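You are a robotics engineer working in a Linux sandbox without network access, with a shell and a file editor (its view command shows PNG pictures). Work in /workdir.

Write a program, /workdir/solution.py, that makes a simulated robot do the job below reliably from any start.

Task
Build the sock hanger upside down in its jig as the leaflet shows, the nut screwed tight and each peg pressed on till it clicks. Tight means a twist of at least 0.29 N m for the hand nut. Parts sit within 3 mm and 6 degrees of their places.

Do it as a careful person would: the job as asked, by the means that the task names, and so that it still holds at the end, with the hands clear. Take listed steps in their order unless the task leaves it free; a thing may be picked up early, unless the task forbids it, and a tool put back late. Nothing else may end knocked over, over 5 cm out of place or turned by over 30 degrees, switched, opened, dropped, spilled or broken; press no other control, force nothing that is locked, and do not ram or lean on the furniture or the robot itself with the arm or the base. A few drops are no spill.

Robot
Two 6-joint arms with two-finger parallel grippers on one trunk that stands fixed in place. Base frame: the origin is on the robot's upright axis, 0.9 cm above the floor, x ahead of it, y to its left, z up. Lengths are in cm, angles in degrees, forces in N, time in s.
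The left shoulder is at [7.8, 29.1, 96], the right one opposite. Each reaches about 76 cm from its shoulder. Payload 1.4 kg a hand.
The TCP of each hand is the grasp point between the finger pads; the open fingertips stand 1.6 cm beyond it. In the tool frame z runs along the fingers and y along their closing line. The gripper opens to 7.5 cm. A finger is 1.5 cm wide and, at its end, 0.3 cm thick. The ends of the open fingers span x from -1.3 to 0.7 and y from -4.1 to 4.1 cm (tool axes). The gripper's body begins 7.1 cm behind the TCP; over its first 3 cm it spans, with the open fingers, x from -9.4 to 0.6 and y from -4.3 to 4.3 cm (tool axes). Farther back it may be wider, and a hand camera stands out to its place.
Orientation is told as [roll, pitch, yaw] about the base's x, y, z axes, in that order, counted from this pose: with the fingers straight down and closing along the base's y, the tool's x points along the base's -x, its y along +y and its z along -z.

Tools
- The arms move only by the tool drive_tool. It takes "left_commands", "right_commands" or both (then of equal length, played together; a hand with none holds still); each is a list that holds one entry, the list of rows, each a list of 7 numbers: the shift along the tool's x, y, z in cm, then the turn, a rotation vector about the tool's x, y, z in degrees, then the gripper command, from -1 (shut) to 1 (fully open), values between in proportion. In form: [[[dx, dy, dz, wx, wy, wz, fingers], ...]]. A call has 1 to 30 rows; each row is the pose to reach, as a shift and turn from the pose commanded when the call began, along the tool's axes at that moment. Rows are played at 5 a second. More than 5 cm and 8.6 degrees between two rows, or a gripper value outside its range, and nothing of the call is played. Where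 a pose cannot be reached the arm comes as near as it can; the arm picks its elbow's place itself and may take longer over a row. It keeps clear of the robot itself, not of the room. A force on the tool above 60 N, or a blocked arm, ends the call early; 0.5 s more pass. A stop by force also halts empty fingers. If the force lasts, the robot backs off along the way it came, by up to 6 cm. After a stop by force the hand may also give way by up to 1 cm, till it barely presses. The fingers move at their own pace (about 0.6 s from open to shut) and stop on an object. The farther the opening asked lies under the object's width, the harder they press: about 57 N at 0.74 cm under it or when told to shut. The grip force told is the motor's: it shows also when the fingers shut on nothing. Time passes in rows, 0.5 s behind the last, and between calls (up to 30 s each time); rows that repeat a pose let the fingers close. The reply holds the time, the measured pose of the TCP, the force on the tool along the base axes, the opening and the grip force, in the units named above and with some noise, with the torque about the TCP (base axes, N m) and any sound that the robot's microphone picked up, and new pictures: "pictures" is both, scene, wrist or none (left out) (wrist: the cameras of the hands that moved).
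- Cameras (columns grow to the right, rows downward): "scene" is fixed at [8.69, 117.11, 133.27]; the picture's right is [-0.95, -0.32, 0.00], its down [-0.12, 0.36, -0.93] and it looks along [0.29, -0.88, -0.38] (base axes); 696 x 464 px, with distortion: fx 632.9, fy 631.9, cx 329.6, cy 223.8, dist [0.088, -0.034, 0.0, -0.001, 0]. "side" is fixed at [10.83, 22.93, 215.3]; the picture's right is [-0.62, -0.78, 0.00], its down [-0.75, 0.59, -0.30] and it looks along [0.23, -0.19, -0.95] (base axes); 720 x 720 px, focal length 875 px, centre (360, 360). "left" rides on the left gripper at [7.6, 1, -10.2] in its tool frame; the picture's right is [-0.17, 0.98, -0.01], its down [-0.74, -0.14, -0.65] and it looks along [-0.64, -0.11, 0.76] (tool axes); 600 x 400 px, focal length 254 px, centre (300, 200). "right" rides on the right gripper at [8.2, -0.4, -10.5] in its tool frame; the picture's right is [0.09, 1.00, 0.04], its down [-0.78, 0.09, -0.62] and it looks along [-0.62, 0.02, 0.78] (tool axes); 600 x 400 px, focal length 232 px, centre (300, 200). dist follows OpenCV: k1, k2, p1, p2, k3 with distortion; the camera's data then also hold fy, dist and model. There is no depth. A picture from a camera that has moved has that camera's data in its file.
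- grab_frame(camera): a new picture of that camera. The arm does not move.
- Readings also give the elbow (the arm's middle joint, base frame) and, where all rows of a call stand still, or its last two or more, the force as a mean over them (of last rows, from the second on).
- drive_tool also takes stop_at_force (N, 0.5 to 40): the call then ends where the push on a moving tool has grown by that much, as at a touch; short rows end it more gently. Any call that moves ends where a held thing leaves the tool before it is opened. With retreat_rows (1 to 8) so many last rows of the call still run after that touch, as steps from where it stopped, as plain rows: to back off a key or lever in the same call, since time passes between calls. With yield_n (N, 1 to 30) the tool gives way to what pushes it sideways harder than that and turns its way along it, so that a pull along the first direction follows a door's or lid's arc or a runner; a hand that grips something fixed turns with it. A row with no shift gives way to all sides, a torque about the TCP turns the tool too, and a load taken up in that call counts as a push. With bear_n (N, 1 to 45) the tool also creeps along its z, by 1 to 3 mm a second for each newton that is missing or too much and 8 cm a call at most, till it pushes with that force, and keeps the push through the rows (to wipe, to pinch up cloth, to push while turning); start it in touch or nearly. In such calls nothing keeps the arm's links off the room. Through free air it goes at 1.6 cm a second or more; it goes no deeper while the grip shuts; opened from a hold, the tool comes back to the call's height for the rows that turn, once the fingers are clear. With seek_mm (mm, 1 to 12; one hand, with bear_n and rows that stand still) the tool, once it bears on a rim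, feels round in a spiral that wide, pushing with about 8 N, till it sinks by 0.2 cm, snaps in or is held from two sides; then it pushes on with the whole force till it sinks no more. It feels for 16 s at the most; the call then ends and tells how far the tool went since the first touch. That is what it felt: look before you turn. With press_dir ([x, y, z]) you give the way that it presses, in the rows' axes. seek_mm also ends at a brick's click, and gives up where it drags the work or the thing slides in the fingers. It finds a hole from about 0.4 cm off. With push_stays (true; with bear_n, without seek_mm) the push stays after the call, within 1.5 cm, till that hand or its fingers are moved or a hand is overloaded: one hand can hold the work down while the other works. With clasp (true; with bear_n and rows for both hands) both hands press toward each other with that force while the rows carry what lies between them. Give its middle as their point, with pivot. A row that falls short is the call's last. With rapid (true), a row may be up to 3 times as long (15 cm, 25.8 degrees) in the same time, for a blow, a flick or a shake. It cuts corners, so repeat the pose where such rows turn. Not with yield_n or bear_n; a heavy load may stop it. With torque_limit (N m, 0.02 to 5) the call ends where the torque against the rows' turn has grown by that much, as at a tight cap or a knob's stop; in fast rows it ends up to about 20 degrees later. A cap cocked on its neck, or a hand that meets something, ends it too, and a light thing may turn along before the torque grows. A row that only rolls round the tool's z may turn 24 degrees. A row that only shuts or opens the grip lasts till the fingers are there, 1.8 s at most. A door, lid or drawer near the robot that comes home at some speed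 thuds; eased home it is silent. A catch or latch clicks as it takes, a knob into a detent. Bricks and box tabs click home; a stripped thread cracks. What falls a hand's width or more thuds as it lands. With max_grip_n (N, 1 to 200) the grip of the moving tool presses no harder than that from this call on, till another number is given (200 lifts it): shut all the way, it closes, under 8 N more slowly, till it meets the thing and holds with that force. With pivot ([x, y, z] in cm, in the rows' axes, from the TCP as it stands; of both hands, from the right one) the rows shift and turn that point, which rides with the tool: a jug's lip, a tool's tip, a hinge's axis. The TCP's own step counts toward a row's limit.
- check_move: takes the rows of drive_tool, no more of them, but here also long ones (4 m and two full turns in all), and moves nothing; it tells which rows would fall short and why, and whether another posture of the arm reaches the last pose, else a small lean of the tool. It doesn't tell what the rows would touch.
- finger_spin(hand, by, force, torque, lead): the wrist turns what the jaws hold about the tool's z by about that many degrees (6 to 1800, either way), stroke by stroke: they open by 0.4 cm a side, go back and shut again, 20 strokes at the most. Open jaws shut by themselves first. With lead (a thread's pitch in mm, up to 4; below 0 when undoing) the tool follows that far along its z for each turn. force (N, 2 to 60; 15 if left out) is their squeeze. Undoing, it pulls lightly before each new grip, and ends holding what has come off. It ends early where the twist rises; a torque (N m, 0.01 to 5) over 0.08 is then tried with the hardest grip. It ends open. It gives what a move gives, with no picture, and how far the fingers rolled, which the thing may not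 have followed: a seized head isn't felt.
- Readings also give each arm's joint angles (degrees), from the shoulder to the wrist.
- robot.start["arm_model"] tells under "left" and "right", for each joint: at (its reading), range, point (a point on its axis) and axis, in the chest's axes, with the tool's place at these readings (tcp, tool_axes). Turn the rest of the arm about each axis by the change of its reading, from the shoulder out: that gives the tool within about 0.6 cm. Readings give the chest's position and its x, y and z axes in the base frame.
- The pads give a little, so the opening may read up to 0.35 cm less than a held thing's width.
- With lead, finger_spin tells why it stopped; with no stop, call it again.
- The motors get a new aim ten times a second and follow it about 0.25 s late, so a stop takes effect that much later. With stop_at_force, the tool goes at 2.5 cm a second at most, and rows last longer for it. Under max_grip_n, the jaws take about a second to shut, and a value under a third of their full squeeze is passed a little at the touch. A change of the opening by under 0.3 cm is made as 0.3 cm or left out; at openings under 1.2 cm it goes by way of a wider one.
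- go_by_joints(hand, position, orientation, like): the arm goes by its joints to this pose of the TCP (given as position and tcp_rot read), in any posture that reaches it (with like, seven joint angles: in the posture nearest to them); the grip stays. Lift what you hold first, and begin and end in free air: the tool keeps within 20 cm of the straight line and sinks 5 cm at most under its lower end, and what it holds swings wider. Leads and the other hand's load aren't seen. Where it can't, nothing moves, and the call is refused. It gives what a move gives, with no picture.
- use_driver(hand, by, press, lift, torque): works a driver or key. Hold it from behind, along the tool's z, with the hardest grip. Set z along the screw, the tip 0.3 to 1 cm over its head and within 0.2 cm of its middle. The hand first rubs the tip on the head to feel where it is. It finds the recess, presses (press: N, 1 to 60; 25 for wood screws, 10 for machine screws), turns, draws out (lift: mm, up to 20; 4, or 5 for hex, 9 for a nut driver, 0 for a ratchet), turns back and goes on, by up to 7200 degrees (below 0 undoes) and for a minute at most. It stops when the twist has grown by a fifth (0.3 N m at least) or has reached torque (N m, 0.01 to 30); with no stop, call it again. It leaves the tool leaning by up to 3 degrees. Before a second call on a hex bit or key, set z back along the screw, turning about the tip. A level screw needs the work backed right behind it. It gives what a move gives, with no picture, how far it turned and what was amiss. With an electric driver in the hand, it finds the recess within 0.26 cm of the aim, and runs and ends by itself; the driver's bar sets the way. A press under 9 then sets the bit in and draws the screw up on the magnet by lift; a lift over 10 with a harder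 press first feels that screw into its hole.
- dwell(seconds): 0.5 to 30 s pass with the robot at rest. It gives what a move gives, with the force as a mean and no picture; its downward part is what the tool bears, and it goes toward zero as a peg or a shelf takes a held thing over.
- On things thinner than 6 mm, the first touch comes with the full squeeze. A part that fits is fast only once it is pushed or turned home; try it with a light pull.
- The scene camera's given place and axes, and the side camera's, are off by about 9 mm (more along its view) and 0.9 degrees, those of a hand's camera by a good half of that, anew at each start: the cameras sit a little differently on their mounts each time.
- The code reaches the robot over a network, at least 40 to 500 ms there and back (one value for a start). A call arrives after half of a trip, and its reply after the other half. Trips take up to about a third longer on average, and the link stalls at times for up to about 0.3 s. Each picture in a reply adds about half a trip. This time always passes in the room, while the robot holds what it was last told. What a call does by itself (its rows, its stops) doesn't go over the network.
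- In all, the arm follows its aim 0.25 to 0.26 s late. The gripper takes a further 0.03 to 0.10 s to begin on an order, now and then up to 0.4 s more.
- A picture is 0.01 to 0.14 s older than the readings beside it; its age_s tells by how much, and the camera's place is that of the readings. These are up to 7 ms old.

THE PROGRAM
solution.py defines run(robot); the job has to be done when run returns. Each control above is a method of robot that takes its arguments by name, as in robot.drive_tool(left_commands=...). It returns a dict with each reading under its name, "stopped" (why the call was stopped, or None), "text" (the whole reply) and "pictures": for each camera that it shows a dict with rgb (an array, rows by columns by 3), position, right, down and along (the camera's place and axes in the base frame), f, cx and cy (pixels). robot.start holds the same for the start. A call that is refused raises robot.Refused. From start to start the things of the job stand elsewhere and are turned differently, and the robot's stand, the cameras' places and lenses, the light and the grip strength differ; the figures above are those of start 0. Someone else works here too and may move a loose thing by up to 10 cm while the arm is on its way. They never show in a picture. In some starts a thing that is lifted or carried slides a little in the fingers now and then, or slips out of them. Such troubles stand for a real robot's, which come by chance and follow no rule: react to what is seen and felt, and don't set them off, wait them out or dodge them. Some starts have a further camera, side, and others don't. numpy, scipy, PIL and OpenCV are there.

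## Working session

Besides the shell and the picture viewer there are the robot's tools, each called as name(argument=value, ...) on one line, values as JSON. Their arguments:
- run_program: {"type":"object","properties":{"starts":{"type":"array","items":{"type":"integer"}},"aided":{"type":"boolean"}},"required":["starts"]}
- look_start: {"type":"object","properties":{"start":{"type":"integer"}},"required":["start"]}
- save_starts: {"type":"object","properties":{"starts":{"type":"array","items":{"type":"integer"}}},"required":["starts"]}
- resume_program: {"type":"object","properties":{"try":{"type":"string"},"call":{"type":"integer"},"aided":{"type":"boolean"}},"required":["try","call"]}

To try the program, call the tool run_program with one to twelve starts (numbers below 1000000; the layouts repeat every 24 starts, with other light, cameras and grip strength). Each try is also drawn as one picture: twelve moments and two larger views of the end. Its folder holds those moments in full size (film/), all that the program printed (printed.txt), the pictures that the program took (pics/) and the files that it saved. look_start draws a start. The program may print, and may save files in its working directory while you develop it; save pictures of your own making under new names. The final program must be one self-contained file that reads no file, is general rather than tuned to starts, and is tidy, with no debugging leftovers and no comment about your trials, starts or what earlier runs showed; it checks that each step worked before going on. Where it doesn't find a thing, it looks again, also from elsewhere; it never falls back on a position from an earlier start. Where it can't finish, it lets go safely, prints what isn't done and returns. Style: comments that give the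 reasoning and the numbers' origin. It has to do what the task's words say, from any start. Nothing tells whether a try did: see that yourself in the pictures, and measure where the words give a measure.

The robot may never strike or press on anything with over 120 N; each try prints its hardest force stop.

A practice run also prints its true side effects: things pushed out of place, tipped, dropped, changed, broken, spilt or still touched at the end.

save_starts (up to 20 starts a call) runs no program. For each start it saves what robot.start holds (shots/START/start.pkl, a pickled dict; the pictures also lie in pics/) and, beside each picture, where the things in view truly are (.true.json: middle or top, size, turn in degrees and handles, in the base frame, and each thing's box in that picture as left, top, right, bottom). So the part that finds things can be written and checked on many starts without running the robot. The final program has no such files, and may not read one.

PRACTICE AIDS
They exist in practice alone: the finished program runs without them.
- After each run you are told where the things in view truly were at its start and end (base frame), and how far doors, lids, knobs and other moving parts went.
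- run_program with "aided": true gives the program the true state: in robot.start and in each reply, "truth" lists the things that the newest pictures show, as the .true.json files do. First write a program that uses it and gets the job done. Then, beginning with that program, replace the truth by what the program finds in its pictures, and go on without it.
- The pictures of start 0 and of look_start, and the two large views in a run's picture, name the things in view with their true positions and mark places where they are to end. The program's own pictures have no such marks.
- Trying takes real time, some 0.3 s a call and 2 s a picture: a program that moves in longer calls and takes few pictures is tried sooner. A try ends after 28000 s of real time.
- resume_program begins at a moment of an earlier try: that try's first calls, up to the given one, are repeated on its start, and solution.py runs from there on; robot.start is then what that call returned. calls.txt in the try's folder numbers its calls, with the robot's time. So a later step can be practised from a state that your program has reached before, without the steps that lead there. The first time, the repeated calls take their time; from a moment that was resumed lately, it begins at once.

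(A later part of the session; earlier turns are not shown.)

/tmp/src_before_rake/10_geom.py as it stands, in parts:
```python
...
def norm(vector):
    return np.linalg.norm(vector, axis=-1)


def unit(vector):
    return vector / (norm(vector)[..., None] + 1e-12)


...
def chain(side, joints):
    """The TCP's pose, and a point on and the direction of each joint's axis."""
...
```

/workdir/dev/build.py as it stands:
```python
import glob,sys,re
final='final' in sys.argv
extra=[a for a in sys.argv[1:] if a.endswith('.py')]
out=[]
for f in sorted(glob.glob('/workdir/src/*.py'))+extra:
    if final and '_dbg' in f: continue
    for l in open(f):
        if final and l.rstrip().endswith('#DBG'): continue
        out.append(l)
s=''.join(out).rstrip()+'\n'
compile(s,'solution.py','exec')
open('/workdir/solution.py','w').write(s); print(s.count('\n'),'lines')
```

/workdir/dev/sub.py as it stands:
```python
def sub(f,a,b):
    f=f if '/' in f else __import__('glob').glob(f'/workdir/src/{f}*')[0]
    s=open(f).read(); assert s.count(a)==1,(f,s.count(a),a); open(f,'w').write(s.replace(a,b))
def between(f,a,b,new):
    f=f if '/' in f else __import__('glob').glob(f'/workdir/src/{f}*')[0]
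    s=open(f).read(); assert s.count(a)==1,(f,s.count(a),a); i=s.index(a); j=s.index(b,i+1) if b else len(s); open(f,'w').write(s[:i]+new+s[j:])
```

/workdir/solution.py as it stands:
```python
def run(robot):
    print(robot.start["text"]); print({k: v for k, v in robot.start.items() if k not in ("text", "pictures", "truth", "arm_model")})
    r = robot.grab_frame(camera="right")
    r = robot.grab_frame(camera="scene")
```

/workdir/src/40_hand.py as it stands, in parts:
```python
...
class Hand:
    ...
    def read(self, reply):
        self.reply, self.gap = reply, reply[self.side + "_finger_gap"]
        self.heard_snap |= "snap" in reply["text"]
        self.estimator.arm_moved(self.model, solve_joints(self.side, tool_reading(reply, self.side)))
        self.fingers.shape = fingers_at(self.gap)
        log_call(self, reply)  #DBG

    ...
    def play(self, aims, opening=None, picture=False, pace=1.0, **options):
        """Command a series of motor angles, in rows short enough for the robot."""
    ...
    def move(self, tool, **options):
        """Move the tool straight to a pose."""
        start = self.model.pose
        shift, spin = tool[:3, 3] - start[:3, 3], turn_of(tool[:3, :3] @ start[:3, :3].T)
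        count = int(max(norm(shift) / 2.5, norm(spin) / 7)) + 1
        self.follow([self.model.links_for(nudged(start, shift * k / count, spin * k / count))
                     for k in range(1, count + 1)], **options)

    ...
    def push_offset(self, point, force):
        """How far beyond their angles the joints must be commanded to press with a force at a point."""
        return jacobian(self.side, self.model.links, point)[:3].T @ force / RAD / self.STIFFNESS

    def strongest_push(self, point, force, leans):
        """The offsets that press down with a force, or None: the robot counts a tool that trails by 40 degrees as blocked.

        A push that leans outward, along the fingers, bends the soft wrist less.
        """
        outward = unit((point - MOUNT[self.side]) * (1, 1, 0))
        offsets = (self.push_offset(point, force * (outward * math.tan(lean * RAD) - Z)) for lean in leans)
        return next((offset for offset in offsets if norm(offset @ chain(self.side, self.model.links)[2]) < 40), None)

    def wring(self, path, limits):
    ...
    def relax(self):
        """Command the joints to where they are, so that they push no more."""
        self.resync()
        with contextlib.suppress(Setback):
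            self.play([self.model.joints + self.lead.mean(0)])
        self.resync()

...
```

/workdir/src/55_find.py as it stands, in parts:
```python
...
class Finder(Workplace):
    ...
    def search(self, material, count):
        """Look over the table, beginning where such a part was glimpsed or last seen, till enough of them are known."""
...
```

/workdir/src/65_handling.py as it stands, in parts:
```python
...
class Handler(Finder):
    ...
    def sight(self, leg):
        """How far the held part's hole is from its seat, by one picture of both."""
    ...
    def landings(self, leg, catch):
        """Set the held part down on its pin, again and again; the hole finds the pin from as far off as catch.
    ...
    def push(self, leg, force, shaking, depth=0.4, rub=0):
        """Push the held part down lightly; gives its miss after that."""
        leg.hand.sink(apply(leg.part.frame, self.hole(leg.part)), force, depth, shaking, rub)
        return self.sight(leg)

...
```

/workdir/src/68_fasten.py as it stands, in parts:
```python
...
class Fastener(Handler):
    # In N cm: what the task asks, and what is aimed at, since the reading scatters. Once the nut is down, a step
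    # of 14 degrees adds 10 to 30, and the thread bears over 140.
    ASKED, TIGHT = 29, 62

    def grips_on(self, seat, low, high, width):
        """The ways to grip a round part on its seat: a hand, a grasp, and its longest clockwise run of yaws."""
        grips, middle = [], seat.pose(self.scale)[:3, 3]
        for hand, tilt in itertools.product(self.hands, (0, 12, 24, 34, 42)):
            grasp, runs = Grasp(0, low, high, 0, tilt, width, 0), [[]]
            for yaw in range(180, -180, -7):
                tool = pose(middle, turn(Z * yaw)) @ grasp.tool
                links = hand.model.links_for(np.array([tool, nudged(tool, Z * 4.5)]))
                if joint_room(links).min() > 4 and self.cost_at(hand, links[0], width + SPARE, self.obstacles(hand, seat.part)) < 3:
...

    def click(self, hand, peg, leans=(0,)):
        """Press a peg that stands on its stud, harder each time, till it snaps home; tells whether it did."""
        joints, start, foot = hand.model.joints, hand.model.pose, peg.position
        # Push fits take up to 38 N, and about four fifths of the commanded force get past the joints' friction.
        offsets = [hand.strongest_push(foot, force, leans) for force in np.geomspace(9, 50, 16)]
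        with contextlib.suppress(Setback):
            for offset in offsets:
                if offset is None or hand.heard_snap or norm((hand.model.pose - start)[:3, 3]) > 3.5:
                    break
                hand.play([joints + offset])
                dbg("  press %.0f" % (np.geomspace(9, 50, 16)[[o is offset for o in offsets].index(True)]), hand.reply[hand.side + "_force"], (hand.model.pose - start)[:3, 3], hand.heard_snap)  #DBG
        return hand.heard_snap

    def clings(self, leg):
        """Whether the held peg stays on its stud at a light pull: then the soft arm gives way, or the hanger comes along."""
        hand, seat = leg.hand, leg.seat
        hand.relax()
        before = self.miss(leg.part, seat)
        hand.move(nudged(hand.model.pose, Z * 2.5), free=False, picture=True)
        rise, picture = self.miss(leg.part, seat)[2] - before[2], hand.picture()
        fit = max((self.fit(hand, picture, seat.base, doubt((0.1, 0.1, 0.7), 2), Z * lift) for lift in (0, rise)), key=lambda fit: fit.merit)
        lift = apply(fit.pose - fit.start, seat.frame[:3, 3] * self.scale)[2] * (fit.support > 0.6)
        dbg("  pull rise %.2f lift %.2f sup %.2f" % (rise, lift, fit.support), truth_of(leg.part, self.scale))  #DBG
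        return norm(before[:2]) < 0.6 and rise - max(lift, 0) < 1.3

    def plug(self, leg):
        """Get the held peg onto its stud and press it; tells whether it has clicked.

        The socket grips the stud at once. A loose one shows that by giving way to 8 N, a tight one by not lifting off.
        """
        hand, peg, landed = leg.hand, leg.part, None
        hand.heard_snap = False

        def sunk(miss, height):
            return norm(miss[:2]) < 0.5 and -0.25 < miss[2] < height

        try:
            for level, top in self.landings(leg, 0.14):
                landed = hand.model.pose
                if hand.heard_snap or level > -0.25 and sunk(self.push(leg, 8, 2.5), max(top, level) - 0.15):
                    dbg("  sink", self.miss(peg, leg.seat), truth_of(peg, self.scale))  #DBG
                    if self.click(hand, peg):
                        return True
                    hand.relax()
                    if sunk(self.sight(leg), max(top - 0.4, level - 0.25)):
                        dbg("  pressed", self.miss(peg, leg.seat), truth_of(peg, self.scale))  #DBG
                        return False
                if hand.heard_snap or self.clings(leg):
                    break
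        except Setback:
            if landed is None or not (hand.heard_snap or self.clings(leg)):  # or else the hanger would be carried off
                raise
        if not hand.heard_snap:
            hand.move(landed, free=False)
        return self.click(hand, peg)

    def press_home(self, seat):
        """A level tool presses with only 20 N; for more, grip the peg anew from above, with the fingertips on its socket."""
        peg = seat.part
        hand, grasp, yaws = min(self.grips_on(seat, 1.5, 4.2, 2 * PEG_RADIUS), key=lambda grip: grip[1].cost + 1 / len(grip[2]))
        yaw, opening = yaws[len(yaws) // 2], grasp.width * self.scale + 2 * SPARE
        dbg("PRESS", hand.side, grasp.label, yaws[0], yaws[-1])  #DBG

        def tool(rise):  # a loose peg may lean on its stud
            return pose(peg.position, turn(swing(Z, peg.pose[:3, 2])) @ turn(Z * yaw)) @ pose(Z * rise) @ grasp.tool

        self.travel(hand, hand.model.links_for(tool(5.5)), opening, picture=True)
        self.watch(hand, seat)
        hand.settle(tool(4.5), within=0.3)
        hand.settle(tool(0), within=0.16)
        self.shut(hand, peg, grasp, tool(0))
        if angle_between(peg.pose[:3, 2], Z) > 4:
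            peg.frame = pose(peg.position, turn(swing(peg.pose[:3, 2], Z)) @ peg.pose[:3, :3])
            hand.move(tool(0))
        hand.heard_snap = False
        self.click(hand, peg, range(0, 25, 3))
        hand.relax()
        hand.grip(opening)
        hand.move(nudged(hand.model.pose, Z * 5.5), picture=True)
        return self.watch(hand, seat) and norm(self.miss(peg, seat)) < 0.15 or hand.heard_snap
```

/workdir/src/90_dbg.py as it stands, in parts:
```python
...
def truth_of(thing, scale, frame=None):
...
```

```bash
cd /workdir && python dev/build.py && cat src/55_find.py
```

```text
2722 lines
# ---------------------------------------------------------------------------
# Finding things. Colours, seen from above, say roughly where a thing may lie;
# only a fit of its edges makes it count as found.
# ---------------------------------------------------------------------------

KIT = {"teal": ("arm", 4), "orange": ("disc", 1), "dark": ("nut", 1),
       "yellow": ("peg", 4), "blue": ("peg", 4), "red": ("peg", 1)}
# How a part rests on a level top, with its middle over the origin. A peg's jaws hang 3 degrees below its socket.
RESTS = {"arm": pose(), "disc": pose(), "nut": pose(), "peg": pose((-PEG_LENGTH / 2, 0, PEG_RADIUS + 0.07), turn(Y * 93))}


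def footprint(points, yaw, cell, rim):
    """A template of the points' hull, seen from above: it adds up to 1 inside, and to -1 on a rim around it."""
    half = int((norm(points[:, :2]).max() + rim) / cell) + 2
    inside = np.zeros((2 * half + 1,) * 2, np.uint8)
    cells = (points @ turn(Z * yaw).T)[:, :2] / cell + half
    cv2.fillConvexPoly(inside, cv2.convexHull(np.int32(cells * 8)), 1, shift=3)
    around = (ndimage.distance_transform_edt(inside == 0) <= rim / cell) & (inside == 0)
    return np.float32(inside / inside.sum() - around / max(around.sum(), 1))


def level_grid(middle, reach, cell):
    steps = np.arange(-reach, reach + cell / 2, cell)
    return np.stack([*np.meshgrid(steps + middle[0], steps + middle[1]), np.zeros((len(steps),) * 2)], -1)


def seen_from_above(picture, image, points):
    """An image's values at a grid of points in the room; 0 outside the picture."""
    pixels, depth = picture.project(points)
    return cv2.remap(np.float32(image), np.float32(pixels), None, cv2.INTER_LINEAR) * (depth > 2)


def best_places(scores, grid, yaws, count, apart):
    """The highest peaks of a stack of score maps, one for each yaw: score, position and yaw."""
    top = scores.max(0)
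    for _ in range(count):
        at = np.unravel_index(top.argmax(), top.shape)
        yield top[at], grid[at], yaws[scores[(slice(None), *at)].argmax()]
        top[norm(grid - grid[at]) < apart] = -np.inf


def leaflet_layers():
    """The leaflet shows as print higher up, and as paper that is paler than the table before and beside it."""
    def strip(z, y0, y1, ahead=0.0):
        x = z * math.tan(LEAFLET_LEAN * RAD) + ahead
        return box(x - 0.7, x + 0.7, y0, y1, z, z)[0]

    layers = [("print", strip(z, -20, 20), 0, 1) for z in (11, 16, 21)]
    for sign in (1, -1):
        layers.append(("white", strip(0, -21, 21, 1.4 * sign), 0, 2 * sign))
        layers += [("white", strip(4, end * (21 - 0.5 * sign), end * (21 - 4 * sign)), 0, 0.6 * sign) for end in (1, -1)]
    return layers


class Finder(Workplace):
    def __init__(self, robot):
        super().__init__(robot)
        self.ground, self.eyes, self.last_seen, self.glimpses = None, [], {}, {}

    def recall(self, hand, picture):
        """Put an arm's model back to where a picture was taken."""
        self.estimator.arm_moved(hand.model, picture.joints)
        picture.pose = hand.model.camera

    def find_fixture(self, views, kind, material, layers, period, table):
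        """Search all pictures at once. A layer is (material, points of a level outline, width of its rim, weight)."""
        grid, yaws = level_grid((45, 0), 80, 1.0), np.arange(0, period, 5)
        scores = np.zeros((len(yaws), *grid.shape[:2]))
        clear = [~(picture.hidden | picture.mask(self.things + [self.shelf], self.scale, 3)) for _, picture in views]
        votes = {look: [(2 * likeness(picture.rgb, look) - 1) * free for (_, picture), free in zip(views, clear)]
                 for look in {layer[0] for layer in layers}}
        for look, points, rim, weight in layers:
            level = grid + Z * (table + points[0, 2])
            total, count = (sum(seen_from_above(picture, image, level) for (_, picture), image in zip(views, images))
                            for images in (votes[look], clear))
            evidence = np.float32(total / (count + 1))
            scores += [weight * cv2.filter2D(evidence, -1, footprint(points, yaw, 1.0, rim)) for yaw in yaws]
        if kind == "leaflet":  # it faces the robot and can't stand in the jig
            scores[np.abs(angle_gap(yaws[:, None, None], np.arctan2(grid[..., 1], grid[..., 0]) / RAD)) > 45] = -np.inf
            scores[:, norm((grid - self.jig.position)[..., :2]) < 18] = -np.inf
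        found = []
        for _, position, yaw in best_places(scores, grid, yaws, 3, 5):
            thing = Thing(kind, SHAPES[kind], material, pose(position + Z * table, turn(Z * yaw)), scales=kind != "leaflet")
            slack = doubt((1.3, 1.3, 1.0 if kind == "jig" else 0.02), (0.05, 5 if kind == "leaflet" else 0.05, 3), turn(Z * yaw))
            worth = []
            for hand, picture in views:
                self.recall(hand, picture)
                fit = self.fit(hand, picture, thing, slack)
                worth.append(fit.support**2 * fit.outline)
            found.append((sum(worth), thing, worth))
        _, thing, worth = max(found, key=lambda entry: entry[0])
        dbg("fixture", kind, [(round(f[0]), f[1].position, round(heading(f[1].pose[:3, 0]))) for f in found])  #DBG
        self.estimator.put(thing, slack, self.jig)
        # Weak evidence first, while the arms' errors are large; the leaflet's print is easily taken for its edge.
        for scatter, index in itertools.product((200, 60 if kind == "leaflet" else 15), np.argsort(worth)[::-1]):
            self.recall(*views[index])
            thing.trust += self.track(*views[index], thing, scatter, 0.45)
        if not thing.trust and kind != "leaflet":  # an unsure leaflet is still worth keeping clear of
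            self.estimator.forget(thing)
            return None
        return thing

    def find_fixtures(self, views):
        """Find the jig with its hub, the pin board and the leaflet."""
        plate, top = SHAPES["jig"].corners[0][4:], circle(4, DECK)
        self.jig = self.find_fixture(views, "jig", "wood", [("wood", plate, 4, 1), ("white", top, 0, 0.5)], 90, TABLE_GUESS)
        if self.jig is None:
            raise Setback("the jig is not in sight")
        self.hub = Thing("hub", SHAPES["hub"], "white", self.jig.pose @ pose(Z * DECK * self.scale))
        self.hub.mounted = True
        self.estimator.put(self.hub, doubt((0.08, 0.08, 0.03), (0.1, 0.1, 0.8)), self.jig)
        self.find_fixture(views, "board", "wood", [("wood", SHAPES["board"].corners[0][4:], 3, 1)], 90, self.table)
        self.find_fixture(views, "leaflet", "white", leaflet_layers(), 360, self.table)

    def heights(self, points, kinds=("jig", "board"), but=None):
        """The height above the table of what lies under each point, up to a part's thickness above the plates."""
        levels = np.arange(0.1, 2.6, 0.2) * self.scale
        probes = (points[:, None] * (1, 1, 0) + np.outer(self.table + levels, Z)).reshape(-1, 3)
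        filled = np.zeros(len(probes), bool)
        for thing in self.things:
            if thing is not but and thing.holder is None and thing.kind in kinds:
                filled |= thing.shape.distances(apply(inverse(thing.pose), probes) / self.scale, 0.1) < 0
        return (filled.reshape(len(points), -1) * (levels + 0.1 * self.scale)).max(1)

    def resting(self, kind, position, yaw, but=None):
        """The pose of a part that lies there with its middle lowest, and its doubt, which is larger near a step."""
        frame = pose((*position[:2], self.table), turn(Z * yaw))
        rest = pose(RESTS[kind][:3, 3] * self.scale, RESTS[kind][:3, :3])
        cloud = apply(rest, CLOUDS[kind] * self.scale)
        even = np.ptp(self.heights(apply(frame, cloud * (1.05, 1.2, 1)), ("jig", "board", *PARTS), but)) < 0.1
        lift, tilt = (0.03, 0.5) if even else (0.2, 3 if kind == "arm" else 7)
        spin = (12, max(tilt, 2), 7) if kind == "peg" else (tilt, tilt, 5)
        along = np.linspace(cloud[:, 0].min(), cloud[:, 0].max(), 21)
        under = np.minimum(self.heights(apply(frame, np.outer(along, X))), PLATE * self.scale)
        slopes = np.linspace(-0.3, 0.3, 31)
        middles = (under - np.outer(slopes, along)).max(1)
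        propped = pose(Z * middles.min(), turn(-Y * math.atan(slopes[middles.argmin()]) / RAD))
        return frame @ propped @ rest, doubt((0.35, 0.35, lift), spin, frame[:3, :3])

    def other_ways(self, part):
        """Poses that look much like a part's own: the same way round, and end for end."""
        ends = [part.pose]
        if part.kind in ("arm", "peg"):
            middle = Z * PEG_LENGTH / 2 * self.scale if part.kind == "peg" else 0 * Z
            along = part.pose[:3, 2 if part.kind == "peg" else 0]
            aside = unit(np.cross(Z, along))
            flip = turn(180 * np.cross(along, aside)) @ turn(aside * 6 * (part.kind == "peg"))
            ends.append(nudged(part.pose @ pose(middle), 0, turn_of(flip)) @ pose(-middle))
        return [[end @ pose(axes=turn(Z * roll)) for roll in ((0, 90) if part.kind == "peg" else (0,))] for end in ends]

    def try_ways(self, hand, picture, part, slack):
        """The best fit for each way round of a part."""
        others = [thing for thing in self.screens() if thing is not part]
        fits = []
        for frames in self.other_ways(part):
            twins = [Thing(part.kind, part.shape, part.material, frame) for frame in frames]
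            for twin in twins:
                twin.tints = part.tints
            fits.append(max((self.estimator.fit(hand.model, picture, twin, others, slack) for twin in twins),
                            key=lambda fit: fit.merit))
        return fits

    def review(self, hand, picture, part):
        """Check a loose part against a picture: is it still there, and which way round? Tells whether it was seen."""
        middle = self.middle(part)
        if not picture.contains(middle):
            return False
        sharpness = min(picture.focal[0] / norm(middle - picture.pose[:3, 3]) / 10, 1.5)**2  # 1 at 10 pixels a cm
        fits = self.try_ways(hand, picture, part, doubt((0.2, 0.2, 0.1), 5 if part.kind == "peg" else 2))
        weight = sharpness * min(fit.shown for fit in fits)**2
        support = max(fit.support for fit in fits)
        part.trust = min(part.trust + weight * np.interp(support, (0.35, 0.6, 0.8), (-3, 0, 1)), 2)
        dbg("      review", part.material, middle, "w %.2f" % weight, [(round(f.support, 2), round(f.merit, 2)) for f in fits], "trust %.1f bias %.2f" % (part.trust, part.bias))  #DBG
        if part.trust < 0:
            self.lose(part)
        if support < 0.6:
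            return False
        part.bias = min(part.bias + weight * (fits[0].merit - fits[-1].merit), 0.3)
        best = fits[0] if part.bias >= 0 else fits[-1]
        if not np.allclose(best.start, part.pose) and (part.bias < 0 or weight > 0.4):
            self.enter(part, best.start)
        part.bias = abs(part.bias)
        self.estimator.loosen(part, doubt((0.05, 0.05, 0.01), 0.5))
        if self.track(hand, picture, part):
            return True
        self.enter(part, best.pose)  # it has been pushed a little
        return self.track(hand, picture, part)

    def lose(self, part):
        self.last_seen[part.material] = self.glimpses[part.material] = self.middle(part)
        self.estimator.forget(part)

    def enter(self, part, frame):
        middle = apply(frame, part.shape.middle * self.scale)
        part.frame = frame
        yaw = heading(frame[:3, 2 if part.kind == "peg" else 0])
        self.estimator.put(part, self.resting(part.kind, middle, yaw, part)[1], self.jig)

    def discover(self, hand, picture, material):
        """Enter the parts of one colour that a picture shows and that aren't known yet."""
        kind = KIT[material][0]
        outline = apply(RESTS[kind], CLOUDS[kind]) * self.scale
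        height = self.table + outline[:, 2].mean()
        like = likeness(picture.rgb, material)
        if material in ("yellow", "orange", "red"):  # on and near wood, only what is more vivid than the wood counts
            wood = self.jig.tints.get(hand.side, COLOURS["wood"][::2])
            hue, saturation, _ = hsv(picture.rgb)
            like *= ramp(np.abs(angle_gap(hue, wood[0])) / 50 + saturation - wood[1], 0.1, 0.25)
        blind = picture.hidden | picture.mask([self.shelf] + [t for t in self.things if t.kind == "leaflet"], self.scale, 3)
        known = picture.mask([thing for thing in self.things if thing.kind in PARTS], self.scale, 2)
        count, labels, boxes, centres = cv2.connectedComponentsWithStats(np.uint8((like > 0.5) & ~blind & ~known))
        area = cv2.contourArea(cv2.convexHull(np.float32(outline[:, :2])))
        yaws = np.arange(0, 180, {"arm": 6, "peg": 12}.get(kind, 180))
        for label in range(1, count):
            centre = picture.on_level(centres[label], height)
            reach = norm(centre - picture.pose[:3, 3])
            share = boxes[label, cv2.CC_STAT_AREA] * (picture.project(centre)[1] / picture.focal[0])**2 / area
            if not 0.2 < share < 8 or reach > 55:
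                continue
            grid = level_grid(centre, 2 * SHAPES[kind].radius + 3, 0.25)
            level = grid + Z * (height + min(self.heights(centre[None])[0], PLATE))
            blob = cv2.dilate(np.uint8(labels == label), np.ones((5, 5), np.uint8)) * like
            for _ in range(1 + int(share)):
                plan = seen_from_above(picture, blob * ~known, level)
                scores = np.array([cv2.filter2D(plan, -1, footprint(outline, yaw, 0.25, 0.5)) for yaw in yaws])
                places = [place for place in best_places(scores, grid, yaws, 2, 1.0) if place[0] > 0.2]
                part = next(filter(None, (self.prove(hand, picture, material, *place[1:]) for place in places)), None)
                if part is None:
                    break
                known |= picture.mask([part], self.scale, 2)

    def prove(self, hand, picture, material, position, yaw):
        """Enter a part that is thought to lie there, if its edges bear that out."""
        kind = KIT[material][0]
        frame, slack = self.resting(kind, position, yaw)
        fit = max(self.try_ways(hand, picture, Thing(kind, SHAPES[kind], material, frame), slack), key=lambda fit: fit.merit)
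        middle = apply(fit.pose, SHAPES[kind].middle * self.scale)
        dbg("      prove", material, middle, "sup %.2f shown %.2f out %.0f sur %.1f" % (fit.support, fit.shown, fit.outline, fit.surprise))  #DBG
        taken = any(thing.shape.distances(apply(inverse(thing.pose), middle[None]) / self.scale, 1)[0] < 0.25
                    for thing in self.things if thing.kind in PARTS)
        if taken:
            return None
        # Where it has been glimpsed before, less of it needs to show: a part close behind the jig's block never shows whole.
        least = 0.35 if norm(middle - self.glimpses.get(material, 0)) < 3 and fit.support > 0.8 else 0.6
        if fit.support < 0.72 or fit.shown < least or fit.surprise > 5:
            if fit.support > 0.6:
                self.glimpses[material] = middle
            return None
        part = fit.thing
        self.estimator.put(part, slack, self.jig)
        self.estimator.believe(hand.model, fit, 3)
        self.review(hand, picture, part)
        return part

    def scan(self, hand, picture):
        """Bring everything that a picture shows up to date; gives the loose parts that were seen again."""
        for thing in self.things:
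            if thing.kind in ("jig", "board"):
                self.track(hand, picture, thing)
        seen = [part for part in self.loose() if self.review(hand, picture, part)]
        for material, (_, count) in KIT.items():
            if sum(t.material == material and (t.mounted or t in seen or t.holder is not None) for t in self.things) < count:
                self.discover(hand, picture, material)
        return seen

    def loose(self, material=None):
        return [thing for thing in self.things if thing.kind in PARTS and not thing.mounted
                and thing.holder is None and material in (None, thing.material)]

    def in_sight(self, eye, points):
        """Which points no fixture and no mounted part hides from an eye."""
        free = np.ones(len(points), bool)
        for thing in self.things + [self.shelf]:
            if thing.mounted or thing.kind not in PARTS:
                into, size = inverse(thing.pose), self.scale if thing.scales else 1.0
                free &= ~thing.shape.hides(apply(into, eye) / size, apply(into, points) / size)
        return free

    def inspect(self, target):
        """Take a close picture of a place, from another side than the last times; gives the hand and the picture."""
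        options = []
        around = target + circle(2.2, 0.3, sides=8)
        for hand, swivel, tilt, reach in itertools.product(self.hands, (0, -35, 35, -75, 75, -90, 90), (-15, 0, 15, 30), (20, 25, 32)):
            outward, camera = heading(target - MOUNT[hand.side]), hand.model.camera_on_tool
            axes = tool_axes(outward + swivel, tilt)
            # The place is to show a little above the picture's middle, clear of the fingers.
            eye = target - axes @ camera[:3, :3] @ turn(X * 18) @ Z * reach
            if abs(swivel) == 90:  # with the place at the picture's side, the tool can lean, and the camera gets farther out
                axes = turn(-30 * turn(Z * outward)[:, 1]) @ axes
            links = hand.model.links_for(pose(eye - axes @ camera[:3, 3], axes))
            if joint_room(hand.model.joints_for(links)) > 1:
                cost = reach / 8 + abs(swivel) / 80 + abs(tilt) / 40 + 8 * np.mean(~self.in_sight(eye, around))
                cost += sum(3 * ramp(norm(eye - old), 12, 0) for old in self.eyes[-12:]) + 0.4 * hand.parked
                options.append((cost, hand, links, eye))
        for _, hand, links, eye in sorted(options, key=lambda option: option[0]):
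            if self.cost_at(hand, links, hand.OPEN, self.obstacles(hand), hand.load, 1.5) < 0.5:
                self.eyes.append(eye)
                self.travel(hand, links, None if hand.held else hand.OPEN, picture=True)
                return hand, hand.picture()
        raise Setback("no camera can get near that place")

    def search(self, material, count):
        """Look over the table, beginning where such a part was glimpsed or last seen, till enough of them are known."""
        points = level_grid((45, 0), 80, 4).reshape(-1, 3) + Z * (self.table + 1.5)
        hull = cv2.convexHull(np.float32(self.ground))
        beyond = np.array([-cv2.pointPolygonTest(hull, (float(x), float(y)), True) for x, y, _ in points])
        order = norm(points - self.last_seen.get(material, self.jig.position)) + 3 * np.maximum(beyond, 0)
        left = (beyond < 18) & (self.heights(points) < 2)
        looked = []
        for _ in range(30):
            if len(self.loose(material)) >= count or not left.any():
                break
            target = self.glimpses.get(material)
            if target is None or self.heights(target[None], PARTS)[0] or sum(norm(target - old) < 4 for old in looked) > 2:
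                target = points[left][order[left].argmin()]
            looked.append(target)
            left &= norm(points - target) > 5
            with contextlib.suppress(Setback):
                hand, picture = self.inspect(target)
                self.scan(hand, picture)
                eye = picture.pose[:3, 3]
                shown = seen_from_above(picture, ~picture.hidden, points[None])[0] > 0.5
                whole = [self.in_sight(eye, points + shift) for shift in circle(1.5, 0, sides=3)]
                left &= ~(shown & picture.contains(points, 25) & np.all(whole, 0) & (norm(points - eye) < 34))

    def gather(self, material, count, enough=None):
        """Make sure of this many loose parts of a colour, or of enough to go on: where and which way round they lie."""
        for _ in range(2):
            self.search(material, enough or count)
            for part, _ in itertools.product(self.loose(material), range(2)):
                if part in self.things and (part.trust < 1 or part.bias < {"arm": 0.04, "peg": 0.12}.get(part.kind, 0)):
                    with contextlib.suppress(Setback):
                        self.scan(*self.inspect(self.middle(part)))
            for part in sorted(self.loose(material), key=lambda part: -part.trust)[count:]:
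                self.estimator.forget(part)  # more than the kit has

    def survey(self):
        """Calibrate the cameras, sweep them over the table from above the leaflet's height, and find everything."""
        views = []
        for hand in self.hands:
            self.calibrate(hand)
            hand.follow([hand.park], opening=hand.OPEN, picture=True)
            views.append((hand, hand.picture()))
        for hand in self.hands:
            for outward, *others in ((45, 8, -8, 82), (0, 15, -22, 77), (-45, 15, -22, 77), (-55, 0, 3, 84), (-10, 0, 3, 84)):
                hand.follow([np.array([outward * np.sign(hand.park[0]), *others, 0, 0])], picture=True)
                views.append((hand, hand.picture()))
            hand.follow([hand.park])
        try:
            self.find_fixtures(views)
            for view in views:
                self.recall(*view)
                self.scan(*view)
        finally:
            for hand in self.hands:
                hand.read(hand.reply)
        self.mark_ground()
        return True

    def take_stock(self):
        for material, (_, count) in KIT.items():
            self.gather(material, count)
        self.mark_ground()
        dbg('STOCK', round(self.scale, 3), [(p.material, round(p.trust, 1), round(p.bias, 2)) for p in self.loose()]); checkpoint(self, 'stock')  #DBG
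        return True

    def mark_ground(self):
        """The table is known to reach as far as things stand on it."""
        corners = [apply(thing.pose, thing.shape.corners[0] * self.scale) for thing in self.things if thing.trust >= 1]
        self.ground = np.vstack([points[points[:, 2] < self.table + 3, :2] for points in corners])
```

```bash
cd /workdir && python - <<'E'
import glob,re,numpy as np
rows=[]
for f in sorted(glob.glob('runs/0[1-3]*_start*/dbg.txt')):
    for l in open(f):
        m=re.search(r'lag \[([^\]]*)\] F \[([^\]]*)\]',l)
        if m and 'click' in l:
            lag=np.array(m[1].split(),float)
            if np.abs(lag).max()>27 or 'blocked' in l: rows.append((np.abs(lag).max(),f[5:16],lag,m[2],'blocked' in l,'snap' in l))
rows.sort(key=lambda r:r[0])
print(len(rows))
for r in rows[-25:]+[r for r in rows if r[4]]: print(*r)
E
```

```text
29
25.0 025_start1/ [ 0.2 13.8  7.5 25.   0.8 -0.1] -2.0, 1.6, 2.0 True False
25.1 025_start1/ [ 0.1 13.4  7.4 25.1  1.  -0.1] -6.0, 4.5, 1.7 True False
25.1 025_start1/ [ 0.1 13.7  7.8 25.1  0.8 -0. ] -5.6, 4.9, 2.3 True False
25.3 025_start1/ [ 0.2 13.8  6.8 25.3  1.1 -0.1] -10.6, 6.3, 0.9 True False
26.3 025_start1/ [-0.  11.3  6.1 26.3  5.6 -0.2] -2.5, -0.7, 1.8 True False
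27.2 035_start8/ [ -0.    7.5   2.7 -14.6 -27.2   0.5] 2.3, -0.7, 29.9 False True
27.2 036_start5/ [ -0.    9.5   4.7   5.  -27.2  -0.5] -7.6, -0.6, 28.4 False False
27.7 036_start5/ [-0.2  7.1  4.1 -3.  27.7 -0.5] -2.6, -0.8, 27.2 False False
27.8 028_start1/ [ -0.2   7.3   3.5  -2.7 -27.8  -0.4] -1.0, 0.3, 27.4 False True
27.8 035_start13 [  0.    8.3   4.4  -2.  -27.8   0.4] 1.0, 0.3, 27.1 False False
28.2 035_start13 [  0.    7.    2.9 -16.2  28.2   0.3] 0.8, -0.4, 31.6 False False
28.4 025_start1/ [ 0.1 11.2  5.7 28.4  2.8 -0.7] -5.1, 1.9, 5.2 True False
28.4 036_start11 [ -0.1   7.7   3.6 -10.  -28.4   0.7] -0.1, 1.1, 30.9 False False
28.7 025_start1/ [ 0.1  8.9  5.2 28.7 -0.6 -0.2] -0.5, -0.3, 2.0 True False
29.0 035_start13 [  0.1   7.8   3.6 -10.4 -29.    0.4] 0.0, 1.2, 30.2 False True
29.4 036_start11 [  0.1   5.9   3.4  -4.1 -29.4   0.4] 2.0, 0.7, 28.9 False False
29.9 025_start1/ [ 0.2 11.6  5.7 29.9  2.  -0.7] -2.9, -2.2, 2.7 True False
31.1 036_start5/ [-0.   8.8  5.  -3.3 31.1 -0.4] 0.5, -1.0, 2.8 True True
31.3 036_start5/ [  0.   11.1   6.1   5.6 -31.3  -0.3] 6.1, -0.7, 0.8 True True
31.8 017_start3/ [ 0.  10.   4.6 31.8 -3.5  0.4] -4.8, -0.3, 6.8 True False
32.1 017_start3/ [ 0.   9.6  4.9 32.1 -2.6  0.4] -5.9, -1.0, 8.2 True False
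32.2 035_start13 [  0.1  10.1   5.1  -2.3 -32.2   0.2] -1.5, 0.6, 2.7 True False
32.3 035_start13 [  0.    8.3   3.4 -18.6  32.3   0.5] 0.1, 0.8, 3.5 True True
32.5 036_start11 [ -0.1   9.3   4.4 -11.6 -32.5   0.8] 0.8, -0.6, 3.5 True True
34.4 036_start11 [ -0.1   7.4   4.5  -5.4 -34.4   0.6] 2.3, -1.8, 6.3 False False
22.6 025_start1/ [ 0.2 12.1  6.4 22.6  0.6 -0.1] -7.9, 4.8, 1.2 True False
24.8 025_start1/ [ 0.2 13.4  7.4 24.8  1.  -0. ] -9.6, 5.7, 1.8 True False
24.8 025_start1/ [ 0.1 13.3  7.5 24.8  0.9 -0.1] -7.2, 5.3, 1.5 True False
24.9 025_start1/ [ 0.1 13.5  7.  24.9  0.6 -0.2] -6.6, 2.3, 1.6 True False
25.0 025_start1/ [ 0.2 13.8  7.5 25.   0.8 -0.1] -2.0, 1.6, 2.0 True False
25.1 025_start1/ [ 0.1 13.4  7.4 25.1  1.  -0.1] -6.0, 4.5, 1.7 True False
25.1 025_start1/ [ 0.1 13.7  7.8 25.1  0.8 -0. ] -5.6, 4.9, 2.3 True False
25.3 025_start1/ [ 0.2 13.8  6.8 25.3  1.1 -0.1] -10.6, 6.3, 0.9 True False
26.3 025_start1/ [-0.  11.3  6.1 26.3  5.6 -0.2] -2.5, -0.7, 1.8 True False
28.4 025_start1/ [ 0.1 11.2  5.7 28.4  2.8 -0.7] -5.1, 1.9, 5.2 True False
28.7 025_start1/ [ 0.1  8.9  5.2 28.7 -0.6 -0.2] -0.5, -0.3, 2.0 True False
29.9 025_start1/ [ 0.2 11.6  5.7 29.9  2.  -0.7] -2.9, -2.2, 2.7 True False
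31.1 036_start5/ [-0.   8.8  5.  -3.3 31.1 -0.4] 0.5, -1.0, 2.8 True True
31.3 036_start5/ [  0.   11.1   6.1   5.6 -31.3  -0.3] 6.1, -0.7, 0.8 True True
31.8 017_start3/ [ 0.  10.   4.6 31.8 -3.5  0.4] -4.8, -0.3, 6.8 True False
32.1 017_start3/ [ 0.   9.6  4.9 32.1 -2.6  0.4] -5.9, -1.0, 8.2 True False
32.2 035_start13 [  0.1  10.1   5.1  -2.3 -32.2   0.2] -1.5, 0.6, 2.7 True False
32.3 035_start13 [  0.    8.3   3.4 -18.6  32.3   0.5] 0.1, 0.8, 3.5 True True
32.5 036_start11 [ -0.1   9.3   4.4 -11.6 -32.5   0.8] 0.8, -0.6, 3.5 True True
```

```bash
cd /workdir && python - <<'E'
exec(open('/workdir/dev/sub.py').read())
sub('40','''        """The offsets that press down with a force, or None: the robot counts a tool that trails by 40 degrees as blocked.

        A push that leans outward, along the fingers, bends the soft wrist less.
        """
        outward = unit((point - MOUNT[self.side]) * (1, 1, 0))
        offsets = (self.push_offset(point, force * (outward * math.tan(lean * RAD) - Z)) for lean in leans)
        return next((offset for offset in offsets if norm(offset @ chain(self.side, self.model.links)[2]) < 40), None)
''','''        """The offsets that press down with a force, or None if the robot would count the arm as blocked.

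        It does once a joint trails by 30 degrees or the tool by 40. A push that leans outward bends the soft wrist less.
        """
        outward, axes = unit((point - MOUNT[self.side]) * (1, 1, 0)), chain(self.side, self.model.links)[2]
        offsets = (self.push_offset(point, force * (outward * math.tan(lean * RAD) - Z)) for lean in leans)
        return next((offset for offset in offsets if np.abs(offset).max() < 29 and norm(offset @ axes) < 40), None)
''')
between('68','    def click(self','    def clings(self','''    def click(self, hand, peg, most=50, leans=(0,)):
        """Press a peg that stands on its stud, harder each time, till it snaps home; tells whether it did."""
        joints, start, foot = hand.model.joints, hand.model.pose, peg.position
        # Push fits take up to 38 N, and about four fifths of the commanded force get past the joints' friction.
        forces = np.geomspace(9, 50, 16)
        with contextlib.suppress(Setback):
            for force, offset in [(force, hand.strongest_push(foot, force, leans)) for force in forces[forces < most + 1]]:
                if offset is None or hand.heard_snap or hand.strayed or norm((hand.model.pose - start)[:3, 3]) > 3.5:
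                    break
                hand.play([joints + offset])
                hand.strayed = force > 14 and hand.reply[hand.side + "_force"][2] < force / 2  # the robot has dropped the command
                dbg("  press %.0f" % force, hand.reply[hand.side + "_force"], (hand.model.pose - start)[:3, 3], hand.heard_snap)  #DBG
                if hand.heard_snap:
                    self.tight_fit = force > 21
        return hand.heard_snap

''')
between('68','    def plug(self','    def press_home(self','''    def plug(self, leg):
        """Get the held peg onto its stud and press it; tells whether it has clicked.

        The socket grips the stud at once, the harder the deeper. A loose fit shows that it has found the stud
        by giving way to 8 N, a tight one only to 20 N, or by not lifting off.
        """
        hand, peg, landed = leg.hand, leg.part, None
        hand.heard_snap = False

        def sunk(miss, height):
            return norm(miss[:2]) < 0.5 and -0.25 < miss[2] < height

        try:
            for level, top in self.landings(leg, 0.14):
                landed = hand.model.pose
                miss = self.push(leg, 8, 2.5) if level > -0.25 and not hand.heard_snap else self.miss(peg, leg.seat)
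                gave = sunk(miss, max(top, level) - 0.15)
                if hand.heard_snap or gave or self.tight_fit and sunk(miss, level + 0.1):
                    dbg("  sink" if gave else "  firm", miss, truth_of(peg, self.scale))  #DBG
                    if self.click(hand, peg, 50 if gave else 20):
                        return True
                    hand.relax()
                    if sunk(self.sight(leg), max(top - 0.4, level - 0.22)):
                        dbg("  pressed", self.miss(peg, leg.seat), truth_of(peg, self.scale))  #DBG
                        return False
                    dbg("  unpressed", self.miss(peg, leg.seat), truth_of(peg, self.scale))  #DBG
                if hand.heard_snap or self.clings(leg):
                    break
        except Setback:
            if landed is None or not (hand.heard_snap or self.clings(leg)):  # or else the hanger would be carried off
                raise
        if not hand.heard_snap:
            hand.move(landed, free=False)
        return self.click(hand, peg)

''')
sub('68','self.click(hand, peg, range(0, 25, 3))','self.click(hand, peg, leans=range(0, 25, 3))')
sub('68','''    ASKED, TIGHT = 29, 62
''','''    ASKED, TIGHT = 29, 62
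    tight_fit = True  # of the pegs, till one has snapped home under a light push
''')
E
cat dev/brief.py; cat dev/callof.sh; dev/callof.sh 036 11; cat src/50_cell.py
```

```text
"""brief.py RUN START : one line per leg"""
import sys,re,glob
f=glob.glob(f'/workdir/runs/*{sys.argv[1]}_start{sys.argv[2]}/dbg.txt')[0]
t=0;cur=None;out=[];v=0
def flush():
    global cur
    if cur: out.append('%4d v%-4d %s |%s'%(cur[0],cur[3],cur[1],''.join(cur[2])))
    cur=None
for l in open(f):
    m=re.match(r'   \. t(\d+)',l)
    if m: t=int(m.group(1))
    if m and cur:
        for w,c in (('thud',' THUD'),('left the tool',' LEFT'),('crack',' CRACK')):
            if w in l: cur[2].append(c)
    m=re.match(r'      v(\d+)',l)
    if m: v=int(m.group(1))
    s=re.sub(r'\s+',' ',l).strip()
    if l.startswith('PICK'):
        flush(); m=re.match(r'PICK \w+ (\w+) (\w)\w+ \((\S+), \S+ (\S+), (\S+)\) \((\S+), (\S+)\) \[ ?(\S+) (\S+) .*cost (\S+) (\w+)',s)
        g=m.groups(); cur=[t,'%s %s x%.1f y%s t%s s%s/%s (%.0f,%.0f) c%s %s'%(g[0],g[1],float(g[2]),*g[3:7],float(g[7]),float(g[8]),g[9],g[10]),[],v]
    elif l.startswith(('TIGHTEN','RAKE','PUSH','RIGHT','PRESS','CHECK')): flush(); cur=[t,s[:70],[],v]
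    elif l.startswith(('STOCK','CLEAR')): flush(); out.append('%4d '%t+s[:60 if l[0]=='C' else 12])
    elif l.startswith('SETBACK'):
        if cur: cur[2].append(' !'+s[8:70]); flush()
        else: out.append('%4d v%d !'%(t,v)+s[8:70])
    elif cur:
        w=s.split(' ')[0]
        c={'hover':'h','land':'l','sink':'s','lower':'w','stroke':'o','CONFIRM':'C','TIGHT':'T','pull':'U','pressed':'p'}.get(w)
        if c: cur[2].append(c)
        if w=='press' and s.endswith('True'): cur[2].append('(%s)'%s.split()[1])
        if w=='laid': cur[2].append(s.split()[1][0])
flush(); print('\n'.join(out))
#!/bin/bash
# callof.sh RUN START : checkpoints with their call numbers
d=$(ls -d /workdir/runs/*$1_start$2); grep "^SAVED" $d/dbg.txt | awk '{c[$2]=$4} END{for(k in c) print c[k], k}' | sort -n | while read t n; do echo -n "$n=$(awk -v t=$t '$2==t{print $1}' $d/calls.txt | tail -1) "; done; echo
stock=24 teal1.0=182 teal2.0=241 teal3.0=290 teal4.0=310 orange1.0=327 dark0.5=345 dark1.0=549 yellow0.5=580 yellow1.0=601 yellow1.5=809 yellow2.0=836 yellow3.0=889 yellow3.5=1026 yellow4.0=1051 blue0.5=1124 blue1.0=1144 blue1.5=1176 blue2.0=1200 
# ---------------------------------------------------------------------------
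# The workplace: what stands where, keeping that up to date, and moving in it
# ---------------------------------------------------------------------------

PARTS = ("arm", "disc", "nut", "peg")
CLASH = 100.0  # costs from here on mean too little room


def crowding(room):
    """The cost of passing a thing with this share of the wanted room."""
    return CLASH * (1.4 - room) if room < 0.4 else max(0.0, 1 / room**2 - 0.25)


class Workplace:
    def __init__(self, robot):
        self.estimator = Estimator()
        self.things = self.estimator.things
        self.hands = [Hand(robot, side, self.estimator) for side in ("left", "right")]
        self.shelf = Thing("shelf", SHELF, "dark", pose(), scales=False)
        self.jig = self.hub = None

    @property
    def scale(self):
        return self.estimator.scale

    @property
    def table(self):
        return self.jig.position[2]

    def middle(self, thing):
        return apply(thing.pose, thing.shape.middle * self.scale)

    def cloud(self, part):
        return apply(part.pose, CLOUDS[part.kind] * self.scale)

    def other(self, hand):
        return self.hands[hand is self.hands[0]]

    def screens(self):
        """All that can hide a thing from a camera."""
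        return self.things + [self.shelf] + [piece for hand in self.hands for piece in (hand.fingers, hand.palm)]

    def fit(self, hand, picture, thing, slack=np.zeros((6, 6)), guess=()):
        fit = self.estimator.fit(hand.model, picture, thing, self.screens(), slack, guess)
        log_fit(hand, picture, fit)  #DBG
        return fit

    def track(self, hand, picture, thing, scatter=3, support=0.6):
        """Fit a known thing and believe the fit if it is sound; tells whether it was."""
        fit = self.fit(hand, picture, thing)
        sound = fit.support > support and fit.outline > (50 if fit.shown > 0.2 else 140) and fit.surprise < 6
        if sound:
            self.estimator.believe(hand.model, fit, scatter)
        return sound

    def look(self, hand, things):
        picture = hand.picture()
        return [self.track(hand, picture, thing) for thing in things]

    def calibrate(self, hand):
        """Find a camera's place on its bracket from the fingers, seen wide open and nearly shut."""
        picture = hand.picture()
        fits = [self.fit(hand, picture, hand.fingers, guess=picture.pose[:3, 2] * depth) for depth in np.arange(-1.5, 1.6, 0.5)]
        best = max(fits, key=lambda fit: fit.support)
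        if best.support > 0.6:  # weak evidence first: it only brings the guess near enough for the filter to be linear
            self.estimator.believe(hand.model, best, 30)
        self.track(hand, picture, hand.fingers)
        hand.grip(2.0, picture=True)
        self.look(hand, [hand.fingers])

    def cost_at(self, hand, links, gap, obstacles, load=None, margin=0.0):
        """How tight a posture is among the obstacles; load is a part and its pose in the tool."""
        tool, points, room = hand.points(links, gap)
        if load is not None:
            cloud = apply(tool @ load[1], CLOUDS[load[0].kind] * self.scale)
            points, room = np.vstack([points, cloud]), np.append(room, np.full(len(cloud), 0.4))
        cost = crowding(((points[:, 2] - self.table - margin) / room).min())
        for thing in obstacles:
            size = self.scale if thing.scales else 1.0
            extra = margin + {"leaflet": 1.5, "shelf": 2.3, "berth": 10.0}.get(thing.kind, 0.0)  # these are known less well
            local = apply(inverse(thing.pose), points) / size
            near = norm(local - thing.shape.middle) < thing.shape.radius + 2 * room + extra
            if near.any():
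                gaps = thing.shape.distances(local[near], 4 + extra) * size - extra
                loose = thing.kind in PARTS and not thing.mounted
                # A loose part may be brushed, though not trodden on.
                cost += min(crowding((gaps / room[near]).min()), 7 - 40 * min(gaps.min(), 0) if loose else math.inf)
        return cost

    def obstacles(self, hand, but=None):
        return [thing for thing in self.things if thing.holder is None and thing is not but] + [
            self.shelf, self.other(hand).berth]

    def route(self, hand, goal, gap):
        """A path of joint angles from where the hand is to the goal, as low as is clear of everything; and how tight it is."""
        obstacles, start = self.obstacles(hand), hand.model.links
        inside = np.array([JOINT_MIN + 5, JOINT_MAX - 5]) + start - hand.model.joints

        def cost(links, margin=0.0):
            return self.cost_at(hand, links, gap, obstacles, hand.load, margin)

        def climb(links, height, drift):
            """Joint angles along a straight line up to a height above the table."""
            tool = chain(hand.side, links)[0]
            shift = turn(Z * links[0]) @ (*drift, max(0, self.table + height - tool[2, 3]))
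            shares = np.linspace(0, 1, math.ceil(norm(shift) / 3.5) + 1)[1:]
            return [links] + [np.clip(solve_joints(hand.side, nudged(tool, shift * share)), *inside) for share in shares]

        ends = max(cost(start), cost(goal))
        least, path = 1.3 * CLASH, None
        for drift, height in itertools.product(((0, 0), (-5, 0), (5, 0), (0, 5), (0, -5)), (0, 9, 13, 16, 19, 23, 27)):
            up, down = climb(start, height, drift), climb(goal, height, drift)[::-1]
            count = int((np.abs(down[0] - up[-1]) / (2, 2, 3, 4, 5, 8)).max()) + 2
            # At speed the hand strays from its path by up to 2 cm. Out of a tight place it has to get; into one, it needn't.
            checks = itertools.chain((cost(links, 2.0 if count > 4 else 0.7) for links in np.linspace(up[-1], down[0], count)),
                                     (weight * (cost(links) - ends) for weight, way in ((1, up), (2, down[::-1]))
                                      for a, b in zip(way, way[1:]) for links in np.linspace(a, b, 4)[1:]))
            worst = 0.0
            for value in checks:
                worst = max(worst, value)
                if worst >= least:
                    break
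            else:
                least, path = worst, up[1:] + down
                if worst < 0.01:
                    break
        if path is None:
            raise Setback(f"no clear way for the {hand.side} arm")
        return path or [goal], least

    def travel(self, hand, goal, opening=None, picture=False):
        """Take a hand to these joint angles, after the other one has made room."""
        other = self.other(hand)
        if goal is not hand.park and not other.parked:
            self.travel(other, other.park)
        if goal is not hand.park:
            other.rest()
        hand.resync()
        path, tightness = self.route(hand, goal, hand.gap if opening is None else max(opening, hand.gap))
        hand.follow(path, opening=opening, picture=picture, pace=0.4 if tightness > 1 else 1.0)
        if norm((chain(hand.side, hand.model.links)[0] - chain(hand.side, goal)[0])[:3, 3]) > 1.5: dbg("  ARRIVED off by", (chain(hand.side, hand.model.links)[0] - chain(hand.side, goal)[0])[:3, 3], "tight %.1f" % tightness)  #DBG
        if np.abs(hand.aim - hand.model.joints).max() > 5.5:  # friction alone holds a joint back by up to 3.5 degrees
            raise Setback(f"the {hand.side} arm was held up")
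```

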